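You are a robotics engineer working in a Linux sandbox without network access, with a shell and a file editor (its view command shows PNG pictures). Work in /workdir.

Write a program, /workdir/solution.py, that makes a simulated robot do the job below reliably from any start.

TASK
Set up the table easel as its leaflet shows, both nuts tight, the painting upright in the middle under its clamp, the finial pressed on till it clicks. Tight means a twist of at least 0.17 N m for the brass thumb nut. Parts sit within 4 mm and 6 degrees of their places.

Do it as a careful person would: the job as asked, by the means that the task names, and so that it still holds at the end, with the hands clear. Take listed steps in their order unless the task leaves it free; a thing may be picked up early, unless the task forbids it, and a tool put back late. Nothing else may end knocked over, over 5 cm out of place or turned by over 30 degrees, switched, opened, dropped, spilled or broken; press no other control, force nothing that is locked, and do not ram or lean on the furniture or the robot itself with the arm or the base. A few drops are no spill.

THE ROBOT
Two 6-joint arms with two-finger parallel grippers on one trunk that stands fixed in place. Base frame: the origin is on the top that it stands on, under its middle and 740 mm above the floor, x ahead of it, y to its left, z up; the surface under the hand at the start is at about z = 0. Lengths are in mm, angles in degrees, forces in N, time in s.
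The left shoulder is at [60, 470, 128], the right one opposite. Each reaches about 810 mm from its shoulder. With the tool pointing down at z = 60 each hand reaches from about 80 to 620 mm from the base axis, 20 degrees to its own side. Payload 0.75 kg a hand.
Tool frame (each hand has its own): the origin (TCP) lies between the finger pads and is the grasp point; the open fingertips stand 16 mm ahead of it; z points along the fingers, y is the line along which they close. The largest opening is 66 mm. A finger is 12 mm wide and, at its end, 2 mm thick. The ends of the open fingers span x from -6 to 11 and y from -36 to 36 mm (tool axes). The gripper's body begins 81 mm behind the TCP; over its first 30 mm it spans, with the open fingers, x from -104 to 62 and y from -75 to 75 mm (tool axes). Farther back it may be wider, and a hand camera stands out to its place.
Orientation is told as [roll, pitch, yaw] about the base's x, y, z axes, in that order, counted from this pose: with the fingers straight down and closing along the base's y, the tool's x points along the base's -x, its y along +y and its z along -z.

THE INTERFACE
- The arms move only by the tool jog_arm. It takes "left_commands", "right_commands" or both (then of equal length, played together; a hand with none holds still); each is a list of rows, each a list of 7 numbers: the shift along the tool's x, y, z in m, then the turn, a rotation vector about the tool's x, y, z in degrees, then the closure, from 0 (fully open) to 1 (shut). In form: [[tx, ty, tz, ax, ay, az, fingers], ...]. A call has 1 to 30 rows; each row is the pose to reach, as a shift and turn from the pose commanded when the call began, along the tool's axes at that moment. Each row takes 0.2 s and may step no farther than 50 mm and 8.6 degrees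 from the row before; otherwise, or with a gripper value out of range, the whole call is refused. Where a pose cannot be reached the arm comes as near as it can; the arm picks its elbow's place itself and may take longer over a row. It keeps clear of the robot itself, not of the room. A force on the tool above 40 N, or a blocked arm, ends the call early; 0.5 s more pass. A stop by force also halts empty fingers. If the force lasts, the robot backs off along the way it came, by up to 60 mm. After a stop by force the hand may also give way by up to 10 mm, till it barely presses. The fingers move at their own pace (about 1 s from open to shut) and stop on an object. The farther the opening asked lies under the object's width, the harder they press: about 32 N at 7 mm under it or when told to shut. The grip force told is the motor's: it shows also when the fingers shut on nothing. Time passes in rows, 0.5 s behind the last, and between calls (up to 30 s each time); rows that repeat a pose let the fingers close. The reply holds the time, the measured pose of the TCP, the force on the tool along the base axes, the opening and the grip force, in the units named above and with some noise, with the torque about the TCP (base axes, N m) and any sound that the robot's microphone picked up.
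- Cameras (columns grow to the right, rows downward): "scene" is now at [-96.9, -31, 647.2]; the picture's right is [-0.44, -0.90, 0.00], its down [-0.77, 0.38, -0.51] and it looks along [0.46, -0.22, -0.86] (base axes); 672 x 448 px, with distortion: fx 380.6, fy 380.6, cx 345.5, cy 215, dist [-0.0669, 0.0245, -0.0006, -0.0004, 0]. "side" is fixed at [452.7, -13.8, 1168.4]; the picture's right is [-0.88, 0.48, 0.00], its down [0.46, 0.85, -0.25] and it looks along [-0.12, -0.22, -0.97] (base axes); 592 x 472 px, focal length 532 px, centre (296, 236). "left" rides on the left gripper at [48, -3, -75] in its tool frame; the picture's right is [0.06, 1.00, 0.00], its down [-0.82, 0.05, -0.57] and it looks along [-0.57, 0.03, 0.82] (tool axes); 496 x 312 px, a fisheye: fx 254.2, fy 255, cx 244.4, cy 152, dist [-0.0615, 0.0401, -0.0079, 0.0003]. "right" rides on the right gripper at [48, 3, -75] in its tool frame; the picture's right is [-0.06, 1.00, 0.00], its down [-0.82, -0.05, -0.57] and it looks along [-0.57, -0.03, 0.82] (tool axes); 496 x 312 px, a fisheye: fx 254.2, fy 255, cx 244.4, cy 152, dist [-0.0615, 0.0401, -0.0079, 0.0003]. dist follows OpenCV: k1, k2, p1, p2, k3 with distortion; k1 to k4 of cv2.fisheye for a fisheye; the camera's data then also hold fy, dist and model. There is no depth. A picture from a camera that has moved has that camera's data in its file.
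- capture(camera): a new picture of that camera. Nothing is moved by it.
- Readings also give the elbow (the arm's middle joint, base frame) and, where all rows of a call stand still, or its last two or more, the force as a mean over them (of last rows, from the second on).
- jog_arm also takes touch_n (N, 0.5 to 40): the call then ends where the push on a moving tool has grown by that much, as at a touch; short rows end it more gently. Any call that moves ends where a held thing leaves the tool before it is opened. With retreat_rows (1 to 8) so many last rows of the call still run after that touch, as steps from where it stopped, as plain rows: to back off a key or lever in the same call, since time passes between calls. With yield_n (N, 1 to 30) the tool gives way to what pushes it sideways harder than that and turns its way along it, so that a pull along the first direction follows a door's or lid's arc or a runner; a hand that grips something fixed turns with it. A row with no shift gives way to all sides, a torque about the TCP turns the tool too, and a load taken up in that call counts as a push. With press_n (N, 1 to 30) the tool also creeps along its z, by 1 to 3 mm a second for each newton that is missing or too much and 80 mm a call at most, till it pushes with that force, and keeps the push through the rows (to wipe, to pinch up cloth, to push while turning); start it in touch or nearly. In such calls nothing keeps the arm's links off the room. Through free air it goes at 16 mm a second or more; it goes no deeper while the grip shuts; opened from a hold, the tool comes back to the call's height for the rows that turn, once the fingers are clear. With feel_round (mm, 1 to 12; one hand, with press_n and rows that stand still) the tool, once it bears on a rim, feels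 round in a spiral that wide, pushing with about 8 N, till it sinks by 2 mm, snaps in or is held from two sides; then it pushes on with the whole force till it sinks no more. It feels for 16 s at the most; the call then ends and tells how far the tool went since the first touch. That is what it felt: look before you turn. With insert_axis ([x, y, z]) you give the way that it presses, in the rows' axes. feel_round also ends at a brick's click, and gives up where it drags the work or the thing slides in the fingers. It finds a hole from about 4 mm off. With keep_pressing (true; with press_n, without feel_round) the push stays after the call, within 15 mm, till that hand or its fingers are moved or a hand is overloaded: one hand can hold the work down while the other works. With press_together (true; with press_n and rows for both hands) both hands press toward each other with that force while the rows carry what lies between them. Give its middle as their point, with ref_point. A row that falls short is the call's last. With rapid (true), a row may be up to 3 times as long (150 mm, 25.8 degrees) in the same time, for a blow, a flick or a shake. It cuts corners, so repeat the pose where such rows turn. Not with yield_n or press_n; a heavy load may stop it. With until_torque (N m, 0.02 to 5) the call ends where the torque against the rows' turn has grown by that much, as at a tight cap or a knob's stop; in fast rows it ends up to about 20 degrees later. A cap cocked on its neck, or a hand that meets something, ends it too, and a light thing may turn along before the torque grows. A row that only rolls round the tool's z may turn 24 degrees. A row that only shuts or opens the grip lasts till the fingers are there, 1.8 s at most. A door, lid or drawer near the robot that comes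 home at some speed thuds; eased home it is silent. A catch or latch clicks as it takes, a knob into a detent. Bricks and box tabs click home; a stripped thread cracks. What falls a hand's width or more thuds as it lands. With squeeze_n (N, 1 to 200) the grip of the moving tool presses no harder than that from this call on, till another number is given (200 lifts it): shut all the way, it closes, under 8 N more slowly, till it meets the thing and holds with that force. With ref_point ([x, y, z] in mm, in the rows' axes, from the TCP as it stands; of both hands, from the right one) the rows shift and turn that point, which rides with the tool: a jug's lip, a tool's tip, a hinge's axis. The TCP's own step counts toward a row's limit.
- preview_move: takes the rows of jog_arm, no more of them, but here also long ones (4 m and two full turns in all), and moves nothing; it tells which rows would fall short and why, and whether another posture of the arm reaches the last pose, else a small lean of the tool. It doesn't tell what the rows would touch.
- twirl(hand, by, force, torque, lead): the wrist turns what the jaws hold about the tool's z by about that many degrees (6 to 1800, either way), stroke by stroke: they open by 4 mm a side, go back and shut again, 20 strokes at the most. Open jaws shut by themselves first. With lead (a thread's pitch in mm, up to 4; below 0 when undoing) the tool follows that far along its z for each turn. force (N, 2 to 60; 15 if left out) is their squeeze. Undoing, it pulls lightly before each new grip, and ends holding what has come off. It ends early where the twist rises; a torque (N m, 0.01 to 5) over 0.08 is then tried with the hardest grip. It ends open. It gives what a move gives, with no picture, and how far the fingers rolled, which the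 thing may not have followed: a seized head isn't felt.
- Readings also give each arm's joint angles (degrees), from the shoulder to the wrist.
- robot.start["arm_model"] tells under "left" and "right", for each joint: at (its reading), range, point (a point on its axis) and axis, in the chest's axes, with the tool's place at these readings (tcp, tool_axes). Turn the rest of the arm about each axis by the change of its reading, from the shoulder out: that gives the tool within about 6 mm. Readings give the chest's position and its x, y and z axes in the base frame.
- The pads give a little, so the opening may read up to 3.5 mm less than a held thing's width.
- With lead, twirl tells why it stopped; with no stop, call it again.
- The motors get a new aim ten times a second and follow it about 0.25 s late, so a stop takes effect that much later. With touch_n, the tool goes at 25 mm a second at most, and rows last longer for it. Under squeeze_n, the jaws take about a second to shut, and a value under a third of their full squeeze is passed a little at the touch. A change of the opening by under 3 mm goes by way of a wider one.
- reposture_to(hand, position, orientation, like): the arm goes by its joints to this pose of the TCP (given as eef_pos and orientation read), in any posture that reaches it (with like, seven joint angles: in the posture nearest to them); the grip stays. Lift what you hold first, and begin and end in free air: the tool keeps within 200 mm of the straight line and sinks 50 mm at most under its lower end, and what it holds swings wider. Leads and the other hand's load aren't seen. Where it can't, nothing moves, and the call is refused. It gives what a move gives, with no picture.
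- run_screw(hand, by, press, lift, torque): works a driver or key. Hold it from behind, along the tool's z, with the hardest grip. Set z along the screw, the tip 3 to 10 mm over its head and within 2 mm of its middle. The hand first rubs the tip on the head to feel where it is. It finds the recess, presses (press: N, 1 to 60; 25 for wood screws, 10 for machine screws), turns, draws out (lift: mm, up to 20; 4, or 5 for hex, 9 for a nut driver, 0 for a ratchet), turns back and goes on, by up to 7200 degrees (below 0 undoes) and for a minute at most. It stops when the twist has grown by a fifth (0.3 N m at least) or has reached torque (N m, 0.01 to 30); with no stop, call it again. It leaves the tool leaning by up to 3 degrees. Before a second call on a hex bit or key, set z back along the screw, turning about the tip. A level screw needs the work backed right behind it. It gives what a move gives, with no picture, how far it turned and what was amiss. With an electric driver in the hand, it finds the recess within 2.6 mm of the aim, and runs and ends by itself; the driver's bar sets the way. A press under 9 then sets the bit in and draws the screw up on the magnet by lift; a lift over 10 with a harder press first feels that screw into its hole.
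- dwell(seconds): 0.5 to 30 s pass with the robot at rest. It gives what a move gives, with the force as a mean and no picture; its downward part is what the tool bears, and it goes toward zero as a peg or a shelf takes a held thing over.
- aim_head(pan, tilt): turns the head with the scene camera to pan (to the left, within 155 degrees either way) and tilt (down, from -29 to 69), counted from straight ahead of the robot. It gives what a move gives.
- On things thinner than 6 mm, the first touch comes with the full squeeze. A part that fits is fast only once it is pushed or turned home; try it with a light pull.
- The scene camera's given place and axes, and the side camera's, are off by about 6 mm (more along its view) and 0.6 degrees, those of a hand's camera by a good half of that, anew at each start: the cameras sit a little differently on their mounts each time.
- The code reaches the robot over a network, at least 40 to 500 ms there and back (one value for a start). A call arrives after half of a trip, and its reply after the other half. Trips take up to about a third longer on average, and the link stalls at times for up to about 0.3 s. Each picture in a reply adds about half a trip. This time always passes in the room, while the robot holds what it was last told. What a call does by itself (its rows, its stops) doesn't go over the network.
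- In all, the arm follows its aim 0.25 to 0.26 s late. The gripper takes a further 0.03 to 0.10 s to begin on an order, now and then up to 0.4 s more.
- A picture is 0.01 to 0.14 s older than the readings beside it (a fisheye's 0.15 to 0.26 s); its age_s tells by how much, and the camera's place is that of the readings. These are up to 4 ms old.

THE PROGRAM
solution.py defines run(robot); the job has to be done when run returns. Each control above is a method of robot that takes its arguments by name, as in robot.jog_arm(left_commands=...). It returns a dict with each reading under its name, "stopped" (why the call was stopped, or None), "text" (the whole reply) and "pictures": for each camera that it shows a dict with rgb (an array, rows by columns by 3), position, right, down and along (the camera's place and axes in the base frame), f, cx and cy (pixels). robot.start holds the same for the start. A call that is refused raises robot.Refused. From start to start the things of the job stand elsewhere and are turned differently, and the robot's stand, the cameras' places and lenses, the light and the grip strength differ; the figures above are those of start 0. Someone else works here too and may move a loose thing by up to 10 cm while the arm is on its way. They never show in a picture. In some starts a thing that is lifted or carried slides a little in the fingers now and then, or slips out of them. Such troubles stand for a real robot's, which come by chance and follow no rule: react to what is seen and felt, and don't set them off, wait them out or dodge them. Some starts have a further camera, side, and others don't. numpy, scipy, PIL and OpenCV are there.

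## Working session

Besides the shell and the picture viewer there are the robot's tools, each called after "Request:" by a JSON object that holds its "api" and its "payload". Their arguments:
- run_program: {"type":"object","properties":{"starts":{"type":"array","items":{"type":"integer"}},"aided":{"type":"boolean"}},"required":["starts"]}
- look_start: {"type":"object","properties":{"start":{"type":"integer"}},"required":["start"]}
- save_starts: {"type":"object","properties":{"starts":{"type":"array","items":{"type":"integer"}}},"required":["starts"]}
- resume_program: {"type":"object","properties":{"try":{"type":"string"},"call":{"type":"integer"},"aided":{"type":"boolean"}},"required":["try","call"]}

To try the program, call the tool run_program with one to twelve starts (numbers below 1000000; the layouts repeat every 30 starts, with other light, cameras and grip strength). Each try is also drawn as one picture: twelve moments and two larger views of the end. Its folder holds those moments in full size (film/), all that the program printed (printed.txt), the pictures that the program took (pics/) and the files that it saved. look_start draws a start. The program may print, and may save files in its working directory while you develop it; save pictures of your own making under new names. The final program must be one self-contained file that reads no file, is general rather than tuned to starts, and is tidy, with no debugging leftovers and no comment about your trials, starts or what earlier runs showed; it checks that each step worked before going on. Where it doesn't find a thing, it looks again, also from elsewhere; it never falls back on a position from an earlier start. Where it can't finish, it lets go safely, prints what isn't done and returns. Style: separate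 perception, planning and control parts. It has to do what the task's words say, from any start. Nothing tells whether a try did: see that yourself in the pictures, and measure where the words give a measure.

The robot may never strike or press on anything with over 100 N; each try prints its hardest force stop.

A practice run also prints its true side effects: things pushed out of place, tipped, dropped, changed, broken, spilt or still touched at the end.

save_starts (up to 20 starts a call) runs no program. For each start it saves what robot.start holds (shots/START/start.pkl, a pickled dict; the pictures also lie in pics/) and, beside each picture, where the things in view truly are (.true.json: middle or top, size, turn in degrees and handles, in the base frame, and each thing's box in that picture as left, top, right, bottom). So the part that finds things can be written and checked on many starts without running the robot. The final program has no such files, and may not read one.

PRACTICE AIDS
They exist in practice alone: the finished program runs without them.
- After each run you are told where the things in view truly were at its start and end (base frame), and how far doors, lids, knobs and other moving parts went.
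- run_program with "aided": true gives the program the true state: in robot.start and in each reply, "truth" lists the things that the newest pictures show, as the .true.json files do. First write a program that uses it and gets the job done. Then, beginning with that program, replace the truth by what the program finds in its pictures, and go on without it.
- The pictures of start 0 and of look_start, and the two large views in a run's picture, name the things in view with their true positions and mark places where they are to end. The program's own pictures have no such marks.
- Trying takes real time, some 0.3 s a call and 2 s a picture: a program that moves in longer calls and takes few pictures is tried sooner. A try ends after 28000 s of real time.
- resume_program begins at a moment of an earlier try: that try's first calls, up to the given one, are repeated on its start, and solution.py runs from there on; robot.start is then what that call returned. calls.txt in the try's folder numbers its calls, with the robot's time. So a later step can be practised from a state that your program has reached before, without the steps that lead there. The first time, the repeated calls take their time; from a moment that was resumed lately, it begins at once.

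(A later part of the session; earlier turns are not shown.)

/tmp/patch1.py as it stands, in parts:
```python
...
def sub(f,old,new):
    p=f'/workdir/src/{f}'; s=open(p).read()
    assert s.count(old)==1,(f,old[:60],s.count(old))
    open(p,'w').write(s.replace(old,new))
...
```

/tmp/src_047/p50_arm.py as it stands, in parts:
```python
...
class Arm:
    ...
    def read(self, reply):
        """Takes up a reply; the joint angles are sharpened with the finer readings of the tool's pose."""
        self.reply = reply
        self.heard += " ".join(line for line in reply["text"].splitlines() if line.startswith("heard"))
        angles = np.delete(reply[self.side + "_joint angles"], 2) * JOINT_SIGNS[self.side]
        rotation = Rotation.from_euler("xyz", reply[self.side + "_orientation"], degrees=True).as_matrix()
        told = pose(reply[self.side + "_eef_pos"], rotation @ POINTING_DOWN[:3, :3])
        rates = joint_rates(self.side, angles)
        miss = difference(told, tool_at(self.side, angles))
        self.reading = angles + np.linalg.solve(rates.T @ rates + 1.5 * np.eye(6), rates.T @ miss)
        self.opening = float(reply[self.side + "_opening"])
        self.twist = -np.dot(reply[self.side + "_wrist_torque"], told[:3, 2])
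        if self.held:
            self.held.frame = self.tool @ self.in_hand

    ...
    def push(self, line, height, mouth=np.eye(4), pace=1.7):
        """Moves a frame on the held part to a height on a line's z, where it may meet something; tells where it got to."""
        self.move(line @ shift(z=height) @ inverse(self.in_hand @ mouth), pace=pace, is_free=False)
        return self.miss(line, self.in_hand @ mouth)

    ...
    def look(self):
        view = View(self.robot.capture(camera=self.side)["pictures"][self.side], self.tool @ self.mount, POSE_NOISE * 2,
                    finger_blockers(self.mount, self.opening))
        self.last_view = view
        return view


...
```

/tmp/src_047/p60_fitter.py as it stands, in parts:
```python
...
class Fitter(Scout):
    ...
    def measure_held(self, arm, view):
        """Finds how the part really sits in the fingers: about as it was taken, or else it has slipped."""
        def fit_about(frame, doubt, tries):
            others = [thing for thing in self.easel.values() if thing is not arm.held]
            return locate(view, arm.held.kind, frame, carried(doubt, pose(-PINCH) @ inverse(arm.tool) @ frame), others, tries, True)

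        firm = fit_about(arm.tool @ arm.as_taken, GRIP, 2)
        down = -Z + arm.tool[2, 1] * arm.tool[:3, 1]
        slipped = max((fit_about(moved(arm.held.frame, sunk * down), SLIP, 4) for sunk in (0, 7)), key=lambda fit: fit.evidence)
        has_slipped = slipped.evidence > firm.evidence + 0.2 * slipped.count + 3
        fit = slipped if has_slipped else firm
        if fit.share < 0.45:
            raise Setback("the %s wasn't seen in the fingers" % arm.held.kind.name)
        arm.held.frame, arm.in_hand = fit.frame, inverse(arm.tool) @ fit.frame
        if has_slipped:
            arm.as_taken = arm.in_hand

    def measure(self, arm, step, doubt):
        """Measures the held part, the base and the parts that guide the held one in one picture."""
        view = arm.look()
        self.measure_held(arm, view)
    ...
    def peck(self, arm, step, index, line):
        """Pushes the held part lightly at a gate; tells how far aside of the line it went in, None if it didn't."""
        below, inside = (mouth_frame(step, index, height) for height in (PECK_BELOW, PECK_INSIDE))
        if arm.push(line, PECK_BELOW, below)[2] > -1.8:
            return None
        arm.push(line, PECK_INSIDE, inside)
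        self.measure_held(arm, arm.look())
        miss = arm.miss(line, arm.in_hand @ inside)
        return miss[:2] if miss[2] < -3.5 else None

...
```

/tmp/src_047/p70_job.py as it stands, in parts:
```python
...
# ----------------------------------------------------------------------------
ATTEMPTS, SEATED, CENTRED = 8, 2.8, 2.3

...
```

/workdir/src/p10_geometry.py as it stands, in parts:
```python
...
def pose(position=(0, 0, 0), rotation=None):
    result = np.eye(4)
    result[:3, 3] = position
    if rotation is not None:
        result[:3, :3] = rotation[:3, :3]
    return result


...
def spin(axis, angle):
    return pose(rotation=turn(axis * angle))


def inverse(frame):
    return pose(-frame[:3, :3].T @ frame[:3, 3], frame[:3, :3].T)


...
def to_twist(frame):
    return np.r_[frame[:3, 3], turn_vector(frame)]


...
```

```bash
cd /workdir; cat dev/wrap.py; cat dev/sm.py; cat dev/mk0.sh dev/mkm.sh dev/lg.sh
```

```text
"""Development harness: logging, overlays, checkpoints."""
import lib as L, pickle, time, os, traceback, numpy as np, cv2
from lib import *
class Proxy:
    def __init__(s,robot,n=0): s.r,s.n,s.start,s.t,s.truth=robot,n,robot.start,robot.start.get('t',0),robot.start.get('truth')
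    step=None
    def __getattr__(s,name):
        f=getattr(s.r,name)
        if name=='Refused': return f
        def call(**k):
            s.n+=1; r=f(**k); s.t=r.get('t',s.t); s.last=r
            if r.get('pictures'): s.pic=list(r['pictures'].values())[0]
            if r.get('truth') and r.get('pictures'): s.truth=r['truth']
            extra=[l for l in r['text'].split('\n') if l.strip() and not any(l.startswith(w) for w in ('t:','left_','right_','chest','head pan')) and 'joints allow' not in l]
            if extra and name not in('capture','aim_head','preview_move'): log('   reply',name,' / '.join(extra)[:400])
            return r
        return call
MISS=True; P=None; FILE=None
def log(*a):
    global FILE
    if FILE is None: FILE=open('log.txt','w')
    print('[%d %.0fs]'%(P.n,P.t),*[np.round(x,1) if isinstance(x,np.ndarray) else round(float(x),2) if isinstance(x,(float,np.floating)) else x for x in a],file=FILE,flush=True)
def kindof(shape): return next((k.name for k in vars(L).values() if isinstance(k,Kind) and k.shape is shape),'fingers')
VIEWS=[]; FITS=[]; JOGS=[]; LOOKS=[]; KINDS={id(k):n for n,k in vars(L).items() if isinstance(k,Kind)}
def flush():
    while VIEWS:
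        n,v,items=VIEWS.pop(0)
        im=cv2.resize((255*(v.rgb[:,:,::-1]/255)**.8).astype(np.uint8),None,fx=2,fy=2,interpolation=cv2.INTER_CUBIC)
        for i,(sh,fr,bl) in enumerate(items):
            Q,_,_=visible_edges(v,sh,fr,bl)
            if len(Q):
                for u in (v.project(apply(fr,Q))+.5)*2-.5: cv2.circle(im,(int(u[0]*16),int(u[1]*16)),13,[(255,0,0),(0,0,255),(0,200,0),(255,0,255),(255,255,0)][i%5],-1,cv2.LINE_AA,4)
        cv2.imwrite('dbg_%03d.jpg'%n,im[::-1,::-1] if v.fisheye else im,[cv2.IMWRITE_JPEG_QUALITY,92])
def install():
    s0=L.search_shape
    def search(view,shape,guess,cov,blockers=(),tries=3,**k):
        f=s0(view,shape,guess,cov,blockers,tries,**k)
        if getattr(L,'QUIET',False): return f
        if not VIEWS or VIEWS[-1][1] is not view: flush(); VIEWS.append((P.n,view,[]))
        FITS.append(dict(n=P.n,pic=P.pic,pose=view.pose,kind=kindof(shape),guess=guess,cov=cov,fit=tuple(f),blockers=[(kindof(a) if a not in FINGERS else FINGERS.index(a),b) for a,b in blockers]))
        VIEWS[-1][2].append((shape,f.frame,blockers))
        if shape is not OPEN_FINGERS: log('   fit',kindof(shape),'%.2f/%d'%(f.share,f.count),to_twist(inverse(guess)@f.frame))
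        return f
    L.search_shape=search
    def traced(cls,name,show):
        f=getattr(cls,name)
        def g(self,*a,**k):
            r=f(self,*a,**k); show(self,r,*a,**k); return r
        setattr(cls,name,g)
    cw=L.choose_work
    def choose_work(arms,room,st):
        r=cw(arms,room,st)
        if r.thing: log(' work',r.thing.kind.name,r.thing.frame[:3,3].round(),r.side,'cost',r.cost,'tilt',round(np.degrees(np.arctan2(r.grasp.tool[2,0],-r.grasp.tool[2,2]))),'w',r.grasp.width,'open',r.opening,'relay %s'%r.spot[:3,3].round() if r.spot is not None else '')
        return r
    L.choose_work=choose_work
    def report(j,e):
        log('SETBACK',e)
        if not isinstance(e,Setback): log(traceback.format_exc()[-700:])
    Job.report=report
    m0_=Job.mount
    def mount(j,st):
        i=[s.name for s in STEPS].index(st.name)
        if getattr(P,'step',None)!=i: P.step=i; save(j,i); log('STEP',i,st.name)
        m0_(j,st)
    Job.mount=mount
    traced(Scout,'survey',lambda j,r:log('missing',[k.name for k in j.room.missing()],'rough',[t.kind.name for t in j.room.things if t.is_rough and not t.holder],'wall',j.room.wall[1,3].round(),j.room.wall_margin))
    fi=Finder.__init__
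    def finit(f,view,hiding=Bulk()):
        fi(f,view,hiding); LOOKS.append(dict(n=P.n,pic=P.pic,pose=view.pose,doubt=view.doubt,blockers=[(FINGERS.index(a),b) for a,b in view.blockers],hiding=(hiding.frames,hiding.halves),things=[(KINDS[id(t.kind)],t.frame,t.is_rough) for t in P.job.room.things]))
    Finder.__init__=finit
    ff=Finder.find
    def find(f,kind,*a):
        L.QUIET=True; r=ff(f,kind,*a); L.QUIET=False
        if r.frame is not None:
            log('  find',kind.name,r.merit,r.frame[:3,3].round(),round(yaw_of(r.frame)),'up',r.frame[2,:3])
            if not VIEWS or VIEWS[-1][1] is not f.view: flush(); VIEWS.append((P.n,f.view,[]))
            VIEWS[-1][2].append((kind.shape,f.to_camera@r.frame,[]))
        return r
    Finder.find=find
    traced(Room,'confirm',lambda rm,r,f,th,*a,**k:log('  confirm',th.kind.name,r,'colour %.2f'%f.colour_share(th.kind,th.frame,rm.others(th)),th.frame[:2,3].round(),round(yaw_of(th.frame))))
    traced(Job,'calibrate',lambda j,r,arm:log(' calibrated',arm.offsets,to_twist(inverse(NOMINAL_MOUNT[arm.side])@arm.mount),j.easel['base'].frame[:3,3],yaw_of(j.easel['base'].frame)))
    traced(Job,'grip',lambda j,r,arm,plan:log(' picked',arm.opening,'q',arm.joints.round()))
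    traced(Job,'bring',lambda j,r,arm,st:log(' brought; release',r[1],'q',arm.joints.round()))
    traced(Arm,'jog',lambda a,r,*x,**k:JOGS.append(dict(n=P.n,t=P.t,side=a.side,aim=a.aim,reading=a.reading,offsets=a.offsets,F=np.r_[a.reply[a.side+'_force'],a.reply[a.side+'_wrist_torque']],trim=a.trim.copy())))
    traced(Arm,'push',lambda a,r,line,h,*x,**k:MISS and (h<5 or abs(r[2]-h)>2.5) and log('     push',h,'->',r[:3],'F',np.array(a.reply[a.side+'_force']).round()))
    traced(Job,'rub',lambda j,r,arm,st,pr:r and log('     rub ->',arm.miss(pr@arm.in_hand,arm.in_hand)[:3],'F',np.array(arm.reply[arm.side+'_force']).round()))
    traced(Job,'inspect',lambda j,r,*a:log(' SEATED',r[0],r[1],r[2]))
    mh=Job.measure_held
    def measure_held(j,arm,view):
        t=arm.as_taken; mh(j,arm,view)
        if arm.as_taken is not t: log('   SLIPPED',to_twist(pose(-PINCH)@arm.as_taken@inverse(t)@pose(PINCH)))
    Job.measure_held=measure_held
    traced(Job,'regrip',lambda j,r,arm,nut:log('  regrip',apply(inverse(seat_for(nut.step,j.easel)),nut.frame[:3,3])))
    traced(Arm,'roll',lambda a,r,ang,**k:abs(ang)<5 and log('  twist %.2f'%a.twist,a.joints[5]))
    traced(Arm,'may_reach',lambda a,r,*x:r or log('  may not reach'))
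    m0=Arm.miss
    def miss(self,frame,in_hand=np.eye(4)):
        r=m0(self,frame,in_hand)
        if self.held and MISS==2: log('     miss',r,'F',np.array(self.reply[self.side+'_force']).round(),self.opening)
        return r
    Arm.miss=miss
def save(job,i):
    class Pk(pickle.Pickler):
        def persistent_id(s,o):
            if o is P: return 'robot'
            if isinstance(o,Kind): return KINDS[id(o)]
    for a in job.arms.values(): a.heard=''
    with open('ck_%s.pkl'%i,'wb') as f: Pk(f).dump((P.n,job))
    log('== checkpoint',i)
def load(robot,path):
    global P
    P=Proxy(robot)
    class Up(pickle.Unpickler):
        def persistent_load(s,n): return P if n=='robot' else getattr(L,n)
    P.n,job=Up(open(path,'rb')).load(); P.job=job
    return job
def begin(robot):
    global P
    P=Proxy(robot); P.job=Job(P); return P.job
def steps(job,a,b,only=None):
    try:
        if a<0: job.raise_arms(); job.persist(job.survey); a=0
        for i in only or range(a,b):
            st=STEPS[i]; job.persist(functools.partial(job.mount,st),functools.partial(job.recover,st))
            if st.name not in job.easel: job.persist(functools.partial(job.give_up,st)); break
        else: save(job,b)
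        if b==15: job.persist(job.clear_hands)
        log('DONE',len(job.done))
        if P.truth: audit(job)
    except Exception: log(traceback.format_exc()[-900:])
    finish()
def audit(job):
    from truth import NAMES
    P.aim_head(pan=-28,tilt=58); P.capture(camera='scene'); T=P.truth
    b=next(t for t in T if t['name']=='easel base'); B=lying(*b['centre'][:2],b['yaw']); out=[]
    for st in STEPS:
        if st.name not in job.easel: continue
        want=apply(st.place,st.kind.shape.centre)
        es=[(apply(inverse(B),t['centre'])-want,t) for t in T if t['name'] in NAMES and NAMES[t['name']].shape is st.kind.shape]
        if not es: out.append(st.name+' unseen'); continue
        e,t=min(es,key=lambda e:np.linalg.norm(e[0]))
        if np.linalg.norm(e)>2 or st.kind is PAINTING: out.append('%s %s'%(st.name,e.round(1).tolist()))
    log('AUDIT',*out)
def finish():
    pickle.dump(FITS,open('fits.pkl','wb')); pickle.dump(LOOKS,open('looks.pkl','wb')); pickle.dump(JOGS,open('jogs.pkl','wb')); flush(); print('cpu %.0f'%time.process_time())
def load_matching(robot,runs):
    import glob
    best=None
    for r in runs:
        for f in glob.glob(f'/workdir/runs/{r}/ck_*.pkl'):
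            job=load(robot,f); d=sum(np.abs(np.array(a.reply[a.side+'_eef_pos'])-robot.start[a.side+'_eef_pos']).sum() for a in job.arms.values())
            if best is None or d<best[0]: best=(d,f)
    job=load(robot,best[1]); job.next=int(best[1].split('ck_')[1][:-4]); log('loaded',*best); return job
import sys,glob,re,itertools
for d in sorted(glob.glob(f'/workdir/runs/{sys.argv[1]}*')):
    try: L=open(d+'/log.txt').read().split('\n')
    except OSError: print(d,'no log'); continue
    ev=[]; work=''; step='prep'; pecks=0
    def close():
        if pecks>3: ev.append((f'{step}:pecks{pecks}',''))
    for l in L:
        m=re.match(r'\[(\d+) (\d+)s\] (.*)',l); n,t,x=m.groups() if m else ('','',l)
        if x.startswith('STEP'): close(); step=x.split()[1]; pecks=0
        elif 'push -4.0' in x: pecks+=1
        elif 'SLIPPED' in x: ev.append((f'{step}:slip',n))
        elif 'SEATED' in x and float(x.split()[-1])>2.3: ev.append((f'{step}:high{x.split()[-1]}',''))
        elif ' work' in x: work=x
        elif ' picked' in x and ('relay' in work or 'left' in work): ev.append((f'{step}:'+'L'*('left' in work)+('R-'+work.split()[1])*('relay' in work),'')); work=''
        elif x.startswith('AUDIT'): ev.append((x,''))
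        elif x.startswith('DONE'): ev.append((f'{x} {t}s',''))
        elif 'reply' in x:
            x=re.sub(r'stops so far[^/]*','',x)
            if re.search('stop|left the|short|thud|crack|out of reach',x) and 'twist' not in x and 'torque' not in x: ev.append((f'{step}:'+re.sub(r'\d+','#',x.split('reply')[1][8:50]),n))
        elif 'SETBACK' in x: ev.append((f'{step}:'+x[8:60].upper().replace('THE ',''),n))
        elif re.match(r'\w*(lib\.)?\w*(Setback|Error|Interrupted|Refused)',x): ev.append((f'{step}:END '+x[:80],''))
        elif x.startswith('missing') and not(x.startswith("missing [] rough []") and x.endswith(' 8.0')): ev.append((x.replace("'",'').replace('missing [] ','').replace('rough [] ',''),''))
    close()
    seen={}
    for k,n in ev: seen.setdefault(k,[]).append(n)
    print(d.split('start')[-1],'; '.join(k+('@'+v[0] if v[0] else '')+(f'x{len(v)}' if len(v)>1 else '') for k,v in seen.items()))
#!/bin/bash
cat > /workdir/solution.py <<E
import sys; sys.path.insert(0,'/workdir/dev')
import wrap as W
from lib import *
def run(robot):
    W.install(); W.steps(W.begin(robot),-1,$1)
E
#!/bin/bash
# mkm.sh FROM TO RUN... : dev solution resuming from the checkpoint whose arm reading matches robot.start
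F=$1; T=$2; shift 2
cat > /workdir/solution.py <<EOT
import sys; sys.path.insert(0,'/workdir/dev')
import wrap as W
from lib import *
def run(robot):
    W.install(); job=W.load_matching(robot,"$*".split()); W.steps(job,job.next,job.next+$T-$F)
EOT
for r in "$@"; do echo $r $(grep "checkpoint $F\$" /workdir/runs/$r/log.txt); done
#!/bin/bash
# lg.sh RUN [grep pattern]
cat /workdir/runs/$1*/log.txt | sed 's/  */ /g; s/\[ /[/g; s/ \]/]/g; s/-0\. /0 /g; s/\. / /g' | grep -v "^ File" | grep -E "${2:-.}" | cut -c1-${3:-150}
```

```bash
cd /workdir; cat src/p37_room.py; cat src/p15_robot.py
```

```text
# ----------------------------------------------------------------------------
# Perception: what stands where
# ----------------------------------------------------------------------------
OTHER_KIT = Bulk.of([(150, 700), (290, 700), (0, 85)], [(350, 700), (245, 290), (0, 85)])
FIXTURES = Bulk.joined([Bulk.of([(720, 900), (-900, 900), (0, 1200)], [(-50, 50), (-50, 50), (0, 35)],
                                [(-150, 26), (-40, 40), (0, 900)], [(-200, 20), (-130, 110), (560, 900)]),
                        OTHER_KIT, *(PEDESTAL_BULK.at(pose(shoulder)) for shoulder in SHOULDER.values())])
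"""The back wall, the head with its pole and foot, the other kit's end of the table, and the arms' pedestals."""
WALL_FOOT = Wires([[(x, 0, 0), (x + 100, 0, 0)] for x in range(-200, 300, 100)])


class Room:
    """The fixtures, the things on the table, and by their names the parts of the easel as far as it is built."""

    FOUND = 1.25

    def __init__(self):
        self.things, self.easel, self.mistakes = [], {}, []
        self.wall, self.wall_margin = lying(250, -680, 0), 25.0

    @property
    def fixtures(self):
        return Bulk.joined([FIXTURES, Bulk.of([(-900, 700), (-300, self.wall_margin), (0, 1200)]).at(self.wall)])

    def others(self, *but):
        return [thing for thing in self.things if thing not in but]

    def of_kind(self, kind):
        return [thing for thing in self.things if thing.kind is kind]

    def missing(self):
        """The kinds of the kit's parts whose place isn't known, large ones first."""
        wanted = collections.Counter(step.kind for step in STEPS) - collections.Counter(thing.kind for thing in self.things)
        return sorted(wanted.elements(), key=lambda kind: -np.prod(kind.shape.high - kind.shape.low))

    def empty_places(self, kind):
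        """The holders' places for a kind of part that nothing is known to stand in, each with its holder."""
        places = [(holder.frame @ place, holder) for holder in self.things
                  for part, place in CONTENTS.get(holder.kind, ()) if part is kind]
        taken = [thing.frame[:3, 3] for thing in self.things if thing.kind.grasps]
        return [(frame, holder) for frame, holder in places
                if all(np.linalg.norm(foot - frame[:3, 3]) > 20 for foot in taken)]

    def leaning_places(self):
        """The ways to put a brush into an empty wide hole of the rack, each with the rack."""
        return [(hole @ lean, rack) for hole, rack in self.empty_places(POST) for lean in LEANS]

    def move(self, thing, frame):
        """Notes a thing's new frame; what stands in or on it goes along."""
        for rider in self.things:
            if rider.holder is thing:
                rider.frame = frame @ inverse(thing.frame) @ rider.frame
        thing.frame = frame

    def shift_all(self, offset):
        """Corrects all that was seen from the head by the same offset, and tells it."""
        self.wall = moved(self.wall, offset)
        for thing in self.things:
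            thing.frame = moved(thing.frame, offset)
        return offset

    def note(self, finder, kind, frame, holder=None):
        thing = Thing(kind, frame, holder)
        self.things.append(thing)
        finder.add(thing)
        return thing

    def attach(self, thing, step):
        """Notes that a part is on the easel."""
        thing.step, thing.holder = step, self.easel["base"]
        self.easel[step.name] = thing

    def forget(self, thing):
        """Notes that a part isn't where it was thought to be."""
        self.things.remove(thing)
        self.mistakes.append(thing)
        if thing.step:
            del self.easel[thing.step.name]

    def doubt(self, place, radius):
        """Notes that what stands on the table round a place has to be looked at anew."""
        for thing in self.things:
            if thing.holder is None and np.linalg.norm(thing.frame[:2, 3] - place[:2]) < radius + thing.kind.shape.radius:
                thing.is_rough = thing.kind is not LEAFLET

    def furnish(self, finder):
        """Finds the base, the rack, the painting on its stand and the leaflet; tells whether all are known now."""
        facing = [spin(Z, yaw) for yaw in range(-130, -49, 5)]
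        for kind, looks, poses in ((BASE, BASE, upright_poses(BASE)), (RACK, FULL_RACK, upright_poses(FULL_RACK)),
                                   (STAND, FULL_STAND, facing), (LEAFLET, LEAFLET, facing)):
            found = Find(0.0, None) if self.of_kind(kind) else finder.find(looks, poses)
            if found.merit > self.FOUND - 0.15:
                thing = self.note(finder, kind, found.frame)
                for part, place in CONTENTS.get(kind, ()):
                    self.note(finder, part, found.frame @ place, thing)
                if kind is BASE:
                    self.easel["base"], thing.step = thing, BASE_STEP
        return all(self.of_kind(kind) for kind in (BASE, RACK, STAND, LEAFLET))

    def search(self, finder, may_lie=False):
        """Notes the missing parts that show, upright or maybe tumbled. A find counts less where one was mistaken before."""
        for kind in self.missing():
            if self.search_holders(finder, kind):
                continue
            found = finder.find(kind, upright_poses(kind))
            if may_lie:
                tumbled = finder.find(kind, tumbled_poses(kind))
                found = tumbled if tumbled.merit > found.merit + 0.05 else found
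            if found.merit > self.FOUND:
                mistakes = sum(thing.kind is kind and is_alike(kind, thing.frame, found.frame) for thing in self.mistakes)
                if found.merit - 0.15 * mistakes > self.FOUND:
                    self.note(finder, kind, found.frame)

    def search_holders(self, finder, kind):
        """Notes a missing part if it shows in the rack or on the stand; tells whether it did."""
        places = self.empty_places(kind)
        if kind.shape is BRUSH_SHAPE:
            places += [(at_rest(spot), rack) for spot, rack in self.leaning_places()]
        matches = [(*self.match(finder, Thing(kind, frame), [frame], 4, 2), holder) for frame, holder in places]
        matches = [(fit, holder) for fit, colour, holder in matches if colour > 0.2 and fit.share > 0.7 and fit.count > 30]
        if matches:
            fit, holder = max(matches, key=lambda match: match[0].evidence)
            self.note(finder, kind, fit.frame, holder)
        return bool(matches)

    def match(self, finder, thing, frames, across, yaw):
        """The best fit of a thing about some frames, and how much of it has its colour there."""
        others = self.others(thing)
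        fit = max((locate(finder.view, thing.kind, frame, lying_doubt(frame, across, yaw), others, 6) for frame in frames),
                  key=lambda fit: fit.evidence)
        return fit, finder.colour_share(thing.kind, fit.frame, others)

    def confirm(self, finder, thing, is_near=False):
        """Measures a thing anew in a hand's view; tells whether it showed about where it was thought to be."""
        yaws = MISTAKABLE.get(thing.kind, (0,)) if thing.is_rough and thing.frame[2, 2] > 0.9 else (0,)
        fit, colour = self.match(finder, thing, [thing.frame @ spin(Z, yaw) for yaw in yaws],
                                 *((2, 2) if is_near else (10, 7) if thing.is_rough else (5, 4)))
        fewest = 35 if colour < 0.2 and thing.holder is None else 12
        if fit.count < fewest or fit.share < 0.66 - 0.36 * colour:
            return False
        self.move(thing, fit.frame)
        thing.is_rough = False
        return True

    def follow(self, finder, thing):
        """Finds the base, the rack or the stand anew, as it may have been pushed aside with what it holds."""
        finder = Finder(finder.view, OTHER_KIT)
        finder.add(*(other for other in self.others(thing) if other.holder is not thing))
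        looks = FULL_STAND if any(other.holder is thing for other in self.of_kind(PAINTING)) and thing.kind is STAND else thing.kind
        found = finder.find(looks, [spin(Z, yaw_of(thing.frame) + yaw) for yaw in range(-40, 41, 5)],
                            thing.frame[:2, 3:] + (-140, 140))
        if found.merit > self.FOUND:
            self.move(thing, found.frame)
            self.confirm(finder, thing)

    def refresh(self, finder):
        """Measures the things in doubt that a hand's view shows well; forgets loose parts that are gone."""
        for thing in [thing for thing in self.things if thing.is_rough]:
            is_shown = finder.shown(thing.kind, thing.frame, self.others(thing))[1] > (0.8 if thing.kind.grasps else 0.25)
            if is_shown and not self.confirm(finder, thing):
                if thing.kind in (BASE, RACK, STAND):
                    self.follow(finder, thing)
                elif thing.kind.grasps and thing.holder is None:
                    self.forget(thing)

    def measure_wall(self, view):
        """Measures the side wall's foot more closely, if that hasn't been done and the view shows it."""
        if self.wall_margin < 10:
            return
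        to_camera = inverse(view.pose)
        blockers = view.blockers + [(thing.kind.shape, to_camera @ thing.frame) for thing in self.things]
        fit = search_shape(view, WALL_FOOT, to_camera @ self.wall, spreads(0.1, 15, 0.1, 0.1, 0.1, 1), blockers)
        if fit.share > 0.58 and fit.count > 50:
            self.wall, self.wall_margin = view.pose @ fit.frame, 8.0 if fit.share > 0.8 else 11.0

    def measure_base(self, view, doubt):
        """Finds the base anew in a picture, and with it all that stands on it; tells whether it showed.
        If much of it should have shown and didn't, it is in doubt."""
        base = self.easel["base"]
        fit = locate(view, BASE, lying(*base.frame[:2, 3], yaw_of(base.frame)), doubt, self.others(base))
        if fit.share < 0.55 or fit.count < 60 and fit.evidence < 15:
            base.is_rough |= 0 < fit.share < 0.4 and fit.count / fit.share > 200
            return False
        self.move(base, fit.frame)
        base.is_rough = False
        return True

    def measure_guides(self, view, guides, doubt, shows_base):
        """Measures how some parts on the easel stand, as far as a picture shows them."""
        for guide in guides:
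            fit = locate(view, guide.kind, guide.frame, doubt, self.others(guide), rides_along=shows_base)
            if fit.share > 0.6 and fit.count > 12:
                guide.frame = fit.frame
# ----------------------------------------------------------------------------
# The robot's build: kinematics, bulk and hand cameras
# ----------------------------------------------------------------------------
SIDES = ("right", "left")
SHOULDER = {"right": np.array([60.0, -470.0, 128.0]), "left": np.array([60.0, 470.0, 128.0])}
JOINT_SIGNS = {"right": np.ones(6), "left": np.array([-1.0, 1, 1, -1, 1, -1])}
ELBOW_BEND, UPPER_ARM, FOREARM, HAND = 59.55, 300.0, 300.0, 199.7
JOINT_RANGES = np.array([[-120, 120], [-45, 67], [20, 165], [-140, 140], [12, 123], [-171, 171]], float)
POINTING_DOWN = spin(Y, 180)
FULL_OPENING = 66.0
PINCH = np.array([2.5, 0.0, 10.0])
"""The point between the fingers, a little behind their tips, that is put on a part's grasp point."""


def link_frames(side, joints):
    """Frames of the waist, upper arm, elbow, forearm, wrist and tool."""
    waist = pose(SHOULDER[side]) @ spin(Z, joints[0])
    upper = waist @ spin(Y, joints[1])
    elbow = upper @ shift(ELBOW_BEND, 0, UPPER_ARM) @ spin(Y, joints[2] - 90)
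    fore = elbow @ spin(X, joints[3])
    wrist = fore @ shift(FOREARM) @ spin(Y, joints[4])
    return waist, upper, elbow, fore, wrist, wrist @ spin(X, joints[5]) @ shift(HAND) @ spin(Y, 90)


def tool_at(side, joints):
    return link_frames(side, joints)[-1]


def joint_rates(side, joints):
    """How the tool shifts and turns (base axes) for a degree of each joint."""
    frames = link_frames(side, joints)
    axes = np.array([frame[:3, column] for frame, column in zip(frames, (2, 1, 1, 0, 1, 2))])
    levers = np.array([frames[-1][:3, 3] - frame[:3, 3] for frame in frames])
    return np.r_[np.radians(np.cross(axes, levers)).T, axes.T]


def joints_for(side, tool):
    """The elbow-up joint angles that put the tool there, or None beyond the arm's length."""
    wrist = tool[:3, 3] - HAND * tool[:3, 2] - SHOULDER[side]
    reach, upper = np.linalg.norm(wrist), np.hypot(ELBOW_BEND, UPPER_ARM)
    if not 60 < reach < upper + FOREARM - 0.1:
        return None
    bend = np.arctan2(ELBOW_BEND, UPPER_ARM)
    at_shoulder = np.arccos((upper ** 2 + reach ** 2 - FOREARM ** 2) / (2 * upper * reach))
    at_elbow = np.arccos((upper ** 2 + FOREARM ** 2 - reach ** 2) / (2 * upper * FOREARM))
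    arm = np.degrees([np.arctan2(wrist[1], wrist[0]), np.arccos(wrist[2] / reach) - at_shoulder - bend,
                      np.pi - at_elbow + bend])
    rest = (turn(Z * arm[0]) @ turn(Y * (arm[1] + arm[2] - 90))).T @ tool[:3, :3] @ turn(Y * -90)
    hand = [np.arctan2(rest[1, 0], -rest[2, 0]), np.arccos(np.clip(rest[0, 0], -1, 1)),
            np.arctan2(rest[0, 1], rest[0, 2])]
    return np.r_[arm, np.degrees(hand)]


def sag_and_friction(side, joints):
    """By how much each joint hangs off its aim, and how far it trails a moving aim."""
    waist, _, elbow, _, wrist, tool = link_frames(side, joints)
    levers = apply(inverse(waist), [elbow[:3, 3], wrist[:3, 3], apply(tool, -110 * Z)])[:, 0]
    load = levers @ (0.75, 0.35, 1.0) / 580
    return np.array([0, 1.15 * load, 0.35, 0, 0, 0]), np.array([0.15, 0.95 * abs(load), 0.4, 0.16, 0.22, 0.2])


def octagon(width, zs):
    strip = Bulk.of([(-width / 2, width / 2), (-0.21 * width, 0.21 * width), zs])
    return Bulk.joined(strip.at(spin(Z, yaw)) for yaw in (0, 45, 90, 135))


SHOULDER_BULK = Bulk.of([(-28, 28), (-48, 48), (-58, 26)])
UPPER_ARM_BULK = Bulk.of([(-18, 18), (-20, 20), (70, 318)], [(4, 101), (-54, 54), (264, 334)])
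FOREARM_BULK = Bulk.of([(0, 200), (-45, 45), (-32, 32)], [(200, 325), (-48, 48), (-35, 35)])
WRIST_BULK = Bulk.of([(-25, 75), (-42, 42), (-45, 45)])
PEDESTAL_BULK = Bulk.joined([octagon(194, (-128, -118)), octagon(136, (-128, -56)), Bulk.of([(-190, 0), (-50, 50), (-128, -70)])])
HAND_BULK = Bulk.of([(-32, 32), (-45, 45), (-111, -78)], [(-22, 22), (-75, 75), (-111, -78)], [(-40, 30), (-32, 32), (-170, -111)],
                    [(-106, -32), (-25, 25), (-142, -88)], [(20, 64), (-13, 13), (-96, -67)])
FINGER_SLICES = np.array([[(-4, 10), (0, 5), (8, 17)], [(-8, 13), (0.5, 10), (-3, 8)], [(-13, 16), (1.5, 16), (-16, -3)],
                          [(-19, 20), (3, 24), (-32, -16)], [(-26, 27), (4, 42), (-80, -32)]], float)
FINGER_BULKS = [Bulk.of(*(FINGER_SLICES * np.array([1, sign, 1])[:, None])) for sign in (1, -1)]
FINGER_BALLS = np.array([(4, 1, 10, 17), (-2, 7, -27, 31), (22, 22, -46, 16)], float)
BODY_BALLS = np.array([(0, 59, -94, 36), (-10, 0, -107, 70)], float)
"""Half of the hand as the robot guards it: centres and radii."""


def guard_gap(side, aim, opening):
    """About how far the hand, as it is commanded, is from the zone round its pedestal that it is kept out of."""
    balls = np.r_[FINGER_BALLS + (0, opening / 2, 0, 0), BODY_BALLS]
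    balls = np.r_[balls, balls * (1, -1, 1, 1)]
    centres = apply(aim, balls[:, :3])
    beside = np.linalg.norm(np.maximum(np.abs(centres[:, :2] - SHOULDER[side][:2]) - (35, 24), 0), axis=1)
    beside, over = beside - 65 + 0.44 * np.maximum(35 - centres[:, 2], 0), centres[:, 2] - 78
    outside = np.hypot(np.maximum(beside, 0), np.maximum(over, 0))
    return np.min(outside + np.minimum(np.maximum(beside, over), 0) - balls[:, 3])


def fingers_bulk(opening):
    return Bulk.joined(bulk.at(shift(y=sign * opening / 2)) for bulk, sign in zip(FINGER_BULKS, (1, -1)))


def arm_bulks(side, joints, load):
    """The bulks of the shoulder, upper arm, forearm and hand; load rides along, and is told in the tool's axes."""
    waist, upper, _, fore, wrist, tool = link_frames(side, joints)
    return (SHOULDER_BULK.at(waist), UPPER_ARM_BULK.at(upper), FOREARM_BULK.at(fore),
            Bulk.joined([WRIST_BULK.at(wrist), HAND_BULK.at(tool), load.at(tool)]))


def camera_mount(sign):
    axes = np.array([[0.06 * sign, 0.998, 0], [-0.817, 0.049 * sign, -0.575], [-0.574, 0.034 * sign, 0.818]])
    return pose((48, -3 * sign, -75), Rotation.from_matrix(axes.T).as_matrix())


NOMINAL_MOUNT = {"right": camera_mount(-1), "left": camera_mount(1)}
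FINGER_LINES = np.array([[[8.52, 33.35, 17.51], [-1.18, 32.96, 16.44]], [[-3.0, 33.53, 16.44], [-24.69, 39.27, -47.38]],
                         [[6.24, 39.42, 18.35], [16.06, 58.2, -28.59]], [[4.78, 40.09, -26.55], [8.69, 40.96, -43.65]],
                         [[10.22, 40.52, -43.8], [18.56, 42.23, -52.8]], [[17.83, 41.6, -55.02], [6.51, 41.44, -55.13]]])
OPEN_FINGERS = Wires(np.r_[FINGER_LINES, FINGER_LINES * (1, -1, 1)])
FINGER_HULLS = ([(9.5, -0.5, 18.5), (-2, -0.5, 18), (9.5, 2, 18.5), (-2, 2, 18), (22, 4, -38), (22, 17, -25),
                 (22, 24, -38), (-25, 5.5, -52), (-25, 24, -52)],
                [(21, 3.5, -37), (27, 4.5, -45), (27, 5, -56), (21, 25, -37), (27, 25, -45), (27, 25, -56), (-25, 5.5, -52),
                 (-25, 25, -52), (22, 6, -82), (-22, 6, -82), (22, 40, -82), (-22, 40, -82)])
FINGERS = [Shape([polyhedron(np.multiply(points, (1, sign, 1))) for points in FINGER_HULLS]) for sign in (1, -1)]


def finger_blockers(mount, opening):
    """The fingers as things that hide others, in the hand camera's axes."""
    return [(finger, inverse(mount) @ shift(y=sign * opening / 2)) for finger, sign in zip(FINGERS, (1, -1))]
```

```bash
cd /workdir; cat > /tmp/p1.py <<'EOF'
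exec(open('/tmp/patch1.py').read())
sub('p60_fitter.py','''        if arm.push(line, PECK_BELOW, below)[2] > -1.8:
            return None
        arm.push(line, PECK_INSIDE, inside)
        self.measure_held(arm, arm.look())
''','''        unloaded = arm.force
        if arm.push(line, PECK_BELOW, below)[2] > -1.8 and (arm.force - unloaded) @ line[:3, 2] > 6:
            return None
        height = arm.push(line, PECK_INSIDE, inside)[2]
        if height > -1.8:
            return None
        if height > -3.5:
            arm.push(line, PECK_INSIDE - 2, inside)
        self.measure_held(arm, arm.look())
''')
sub('p60_fitter.py','''        if has_slipped:
            arm.as_taken = arm.in_hand
''','''        if has_slipped:
            arm.as_taken = arm.in_hand
        elif arm.held.kind.shape.radius > 50:
            pivot = spin(Y, to_twist(arm.in_hand @ inverse(arm.as_taken))[4])
            arm.as_taken = pose(PINCH) @ pivot @ pose(-PINCH) @ arm.as_taken
''')
sub('p60_fitter.py','''        """Finds how the part really sits in the fingers: about as it was taken, or else it has slipped."""''',
'''        """Finds how the part really sits in the fingers: about as it was taken, or else it has slipped.
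        A long one may also pivot between them little by little."""''')
sub('p50_arm.py','''        self.opening = float(reply[self.side + "_opening"])
''','''        self.opening, self.force = float(reply[self.side + "_opening"]), np.array(reply[self.side + "_force"])
''')
sub('p70_job.py','8, 2.8, 2.3','8, 2.8, 2.0')
EOF
python3 /tmp/p1.py; grep -n "GRIP\b\|SLIP\b" src/p30_vision.py src/p32_find.py | head; dev/lg.sh 047_start125 "" 170 | awk -F'[][ ]' '$2>=225 && $2<=275' | head -70
```

```text
src/p30_vision.py:184:GRIP, SLIP = spreads(0.9, 0.5, 0.7, 1.5, 2.5, 1.5), spreads(3, 0.6, 4, 1.5, 5, 1.5)
[227 452s] fit nut 0.86/67 [1.2 -0.2 0 0 0 -0.]
[227 452s] confirm nut True colour 1.00 [235 -489.] 0
[227 452s] work nut [235 -489 -0.] right cost 3.65 tilt 0 w 23.5 open 41.5 
[229 458s] fit nut 0.85/66 [0.2 -0.1 0.2 0 0 -0.]
[229 458s] confirm nut True colour 0.90 [236 -489.] 0
[233 463s] picked 22.5 q [-6 -18 153 0 45 -44.]
[237 471s] fit nut 0.91/61 [-0.1 -0.3 0 -0.3 0.1 -0.1]
[237 471s] fit nut 0.91/62 [-0.3 -0.4 0.2 -0.4 0.2 -0.]
[237 471s] fit nut 0.91/61 [-0.1 -0.2 6.6 -0.3 0 -0.]
[237 471s] fit base 0.94/135 [0.2 -0.4 -0.3 0 0 0.2]
[237 471s] fit post 0.90/18 [0 0 0 0.3 -0.1 0.]
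[238 475s] brought; release 0.0 q [48 9 83 7 95 -46.]
[242 480s] push -4.0 -> [-0.1 -0.3 -4.5] F [2 2 -0.]
[243 481s] push -6.5 -> [0.3 -0.3 -5.9] F [2 2 6.]
[244 481s] fit nut 0.93/63 [-0.1 -0.3 -0.1 -0.1 -0.1 -0.]
[244 481s] fit nut 0.91/63 [0 0 0 0.1 -0.2 0.]
[244 481s] fit nut 0.90/61 [0.3 0.2 6.3 0.2 -0.5 -0.]
[248 489s] fit nut 0.73/57 [-0.5 -0.3 0.2 0.1 -0.1 -0.]
[251 494s] regrip [-0.2 0 5.6]
[255 501s] fit nut 0.70/57 [0.8 -0.5 0.1 0.1 0.1 -0.]
[258 505s] regrip [1.5 0 5.8]
[262 513s] fit nut 0.66/53 [0 0.2 -0.2 0 -0.1 0.]
[264 516s] regrip [0.8 -0.6 5.2]
[268 524s] fit nut 0.69/56 [0.4 -0.2 -0.7 -0.2 -0.1 -0.]
[270 527s] regrip [0.8 -0.5 4.5]
[274 535s] fit nut 0.72/58 [0.2 0.3 -0.6 0 0 -0.]
```

```bash
cd /workdir; python3 dev/sm.py 047; dev/lg.sh 047_start125 "SETBACK|reply|STEP|work|picked|may not" 200 | head -70
```

```text
121 wall -656.0 11.0; 1:high2.36; 7:R-red; 7:R-nut; 10:LR-clamp; 13:slip@669x7; 13:RED BRUSH DOESN'T GO IN@772; 13:RED BRUSH CAN'T BE SEATED AS IT IS HELD@774x13; 13:RED BRUSH HAS SLID IN FINGERS INSTEAD OF GOI@899; 13:RED BRUSH DOESN'T COME DOWN ON TABLE@926; DONE 13 1668s; AUDIT painting [2.0, 2.1, -0.1] clamp [0.0, 2.4, -0.7] finial [0.0, 3.0, -0.2]; 13:pecks37
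124 3:slip@147; 7:high7.24; DONE 15 1089s; AUDIT painting [-1.3, 1.6, -0.1] clamp [1.9, 1.8, -0.7] finial [2.3, 2.6, -0.2]
125 rough [finial] wall -651.0 8.0; 7: right hand out of reach, approached as fa@306x7; 7:FINGERS DIDN'T GET DOWN TO NUT@313; 7:R-red; 7:slip@341; 7:NO FREE WAY WAS FOUND@366x3; 7:high7.2; 7:ARM FELL SHORT@458x3; 10:LR-clamp; DONE 15 1468s; AUDIT painting [-0.7, 2.3, -0.1] clamp [-0.2, 2.7, -0.7] finial [-1.2, 3.4, -0.2]
129 7:high5.98; 13:RED BRUSH ISN'T WHERE IT WAS SEEN@578; DONE 15 1255s; AUDIT head rail [-0.2, 2.1, -0.3] mast [-0.2, 2.5, -0.1] painting [1.4, 3.1, -0.1] clamp [-0.2, 3.5, -0.7] finial [-0.8, 4.0, -0.2]
138 rough [stand] wall -650.0 8.0; 5:pecks5; 6:NUT ISN'T WHERE IT WAS SEEN@249; 6:high5.96; 7:high7.72; 8:MAST DOESN'T GO IN@620; 8:pecks32; 9:L; 10:LR-clamp; 11:pecks7; 14:slip@927; 14:BLUE BRUSH WASN'T SEEN IN FINGERS@930; DONE 15 1752s; AUDIT head rail [-0.5, 2.1, -0.3] right nut [-0.6, 2.4, -0.1] mast [0.4, 2.5, -0.1] painting [0.2, 3.1, -0.1] clamp [0.3, 4.5, -1.7] finial [0.7, 5.0, -1.2]
139 rough [leaflet] wall -653.0 8.0; 5:slip@229x3; 5:pecks18; 6:high6.98; 7:R-red; 7:high7.27; 9:LR-painting; 13:pecks4; DONE 15 1500s; AUDIT painting [-0.9, 2.1, -0.1] clamp [1.0, 2.7, -0.7] finial [1.4, 2.3, -0.2]
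146 rough [head rail] wall -655.0 8.0; 5:pecks5; 6:high6.45; 7:R-red; 7:slip@379; 7:high7.07; 9:FINGERS DIDN'T GET DOWN TO PAINTING@510; 10:LR-clamp; 10:CLAMP ISN'T WHERE IT WAS SEEN@589; DONE 15 1418s; AUDIT head rail [-0.1, 2.2, -0.3] right nut [-0.7, 2.5, -0.1] mast [-0.9, 2.7, -0.1] painting [1.0, 3.1, -0.1] clamp [-0.9, 3.7, -1.7] finial [-1.2, 4.3, -1.2]
147 rough [head rail] wall -656.0 8.0; 7:high5.5; 8:slip@415; 8:pecks13; 9:L; 10:LR-clamp; 14:slip@724; DONE 15 1255s; AUDIT painting [0.1, 1.0, -0.1]
[24 84s] STEP 0 left post
[24 84s] work post [324 -408 6.] right cost 3.0 tilt 40 w 16 open 34.0 
[26 87s] work post [324 -408 6.] right cost 2.66 tilt 40 w 16 open 34.0 
[32 96s] picked 14.7 q [37 3 118 -31 87 -43.]
[49 125s] STEP 1 right post
[49 125s] work post [379 -410 6.] right cost 4.13 tilt 0 w 16 open 34.0 
[52 135s] work post [379 -409 6.] right cost 2.54 tilt 0 w 16 open 34.0 
[58 144s] picked 14.8 q [11 -2 113 0 69 14.]
[76 173s] STEP 2 left collar
[76 173s] work collar [355 -47 0.] right cost 6.62 tilt -28 w 26 open 44.0 
[78 179s] work collar [354 -47 0.] right cost 6.19 tilt -28 w 26 open 44.0 
[84 188s] picked 25.1 q [65 31 90 -33 49 81.]
[111 231s] STEP 3 right collar
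[111 231s] work collar [369 15 0.] right cost 6.49 tilt -40 w 26 open 44.0 
[113 236s] work collar [369 15 0.] right cost 6.08 tilt -40 w 26 open 44.0 
[120 245s] picked 24.8 q [69 39 81 -48 48 88.]
[156 314s] STEP 4 ledge
[156 314s] work ledge [162 34 -0.] right cost 4.6 tilt 0 w 50 open 66.0 
[159 323s] work ledge [163 34 -1.] right cost 3.75 tilt 0 w 50 open 66.0 
[166 332s] picked 49.1 q [79 39 71 0 69 -2.]
[193 383s] STEP 5 head rail
[193 383s] work head rail [275 15 -0.] right cost 1.3 tilt 0 w 26.6 open 44.6 
[195 389s] work head rail [275 15 -0.] right cost 0.41 tilt 0 w 26.6 open 44.6 
[202 398s] picked 26.0 q [66 43 65 0 73 -9.]
[224 437s] STEP 6 left nut
[224 437s] work nut [234 -489 -0.] right cost 4.67 tilt 0 w 23.5 open 41.5 
[227 452s] work nut [235 -489 -0.] right cost 3.65 tilt 0 w 23.5 open 41.5 
[233 463s] picked 22.5 q [-6 -18 153 0 45 -44.]
[289 563s] reply jog_arm stopped in row 13 (right hand): the torque grew by the amount asked; the commanded pose is now the measured one
[300 576s] STEP 7 right nut
[300 576s] work nut [184 -474 -0.] right cost 7.13 tilt 30 w 23.5 open 41.5 
[302 603s] work nut [184 -474 -0.] right cost 6.54 tilt 30 w 23.5 open 41.5 
[306 625s] reply jog_arm right hand out of reach, approached as far as the arm can: row 4 (row 4: the arm would meet the robot's body; short by 5.0 mm and 0.0 degrees)
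[307 626s] reply jog_arm right hand out of reach, approached as far as the arm can: row 1 (row 1: the arm would meet the robot's body; short by 5.0 mm and 1.0 degrees)
[308 627s] reply jog_arm right hand out of reach, approached as far as the arm can: row 2 (row 2: the arm would meet the robot's body; short by 4.0 mm and 1.0 degrees)
[309 628s] reply jog_arm right hand out of reach, approached as far as the arm can: row 1 (row 1: the arm would meet the robot's body; short by 3.0 mm and 1.0 degrees)
[310 628s] reply jog_arm right hand out of reach, approached as far as the arm can: row 1 (row 1: the arm would meet the robot's body; short by 3.0 mm and 1.0 degrees)
[311 629s] reply jog_arm right hand out of reach, approached as far as the arm can: row 1 (row 1: the arm would meet the robot's body; short by 4.0 mm and 1.0 degrees)
[312 630s] reply jog_arm right hand out of reach, approached as far as the arm can: row 1 (row 1: the arm would meet the robot's body; short by 4.0 mm and 1.0 degrees)
[313 632s] SETBACK the fingers didn't get down to the nut
[315 634s] work red brush [228 -404 6.] right cost 11.64 tilt 0 w 7.6 open 25.6 relay [379 -411 6.]
[317 662s] work red brush [230 -404 6.] right cost 11.35 tilt 0 w 7.6 open 25.6 relay [379 -411 6.]
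[327 704s] picked 6.6 q [21 -27 144 0 64 31.]
[352 747s] work nut [183 -474 -0.] right cost 16.09 tilt 20 w 23.5 open 41.5 relay [180 -30 0.]
[355 774s] work nut [184 -475 -1.] right cost 8.53 tilt 22 w 23.5 open 41.5 
[364 805s] picked 22.6 q [-1 -9 148 -1 62 -1.]
[366 808s] SETBACK no free way was found
[367 822s] SETBACK no free way was found
[368 835s] SETBACK no free way was found
[393 887s] picked 22.6 q [36 -1 99 6 92 89.]
[449 980s] reply jog_arm stopped in row 6 (right hand): the torque grew by the amount asked; the commanded pose is now the measured one
[458 992s] SETBACK the arm fell short
[460 995s] SETBACK the arm fell short
[462 998s] SETBACK the arm fell short
[465 1001s] STEP 8 mast
[465 1001s] work mast [440 -409 7.] right cost 3.73 tilt 14 w 12 open 30.0 
[467 1006s] work mast [440 -409 7.] right cost 3.2 tilt 14 w 12 open 30.0 
[478 1021s] picked 10.8 q [17 9 94 -13 82 -68.]
[510 1078s] STEP 9 painting
[510 1078s] work painting [449 -10 8.] right cost 3.49 tilt -12 w 14 open 32.0 
[513 1088s] work painting [453 -11 8.] right cost 2.02 tilt -12 w 14 open 32.0 
[520 1096s] picked 13.3 q [45 38 48 6 84 -33.]
[540 1130s] STEP 10 clamp
[540 1130s] work clamp [377 110 -0.] left cost 7.85 tilt 0 w 40 open 58.0 relay [240 0 0.]
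[556 1179s] work clamp [380 110 -1.] left cost 7.45 tilt 0 w 40 open 58.0 relay [240 0 0.]
[562 1192s] picked 38.9 q [-48 34 80 0 66 -39.]
[572 1206s] work clamp [240 -1 0.] right cost 2.09 tilt -15 w 40 open 58.0 
[575 1216s] work clamp [238 -1 -1.] right cost 1.98 tilt -15 w 40 open 58.0 
[581 1224s] picked 39.0 q [74 34 81 -16 61 81.]
[603 1261s] STEP 11 finial
```

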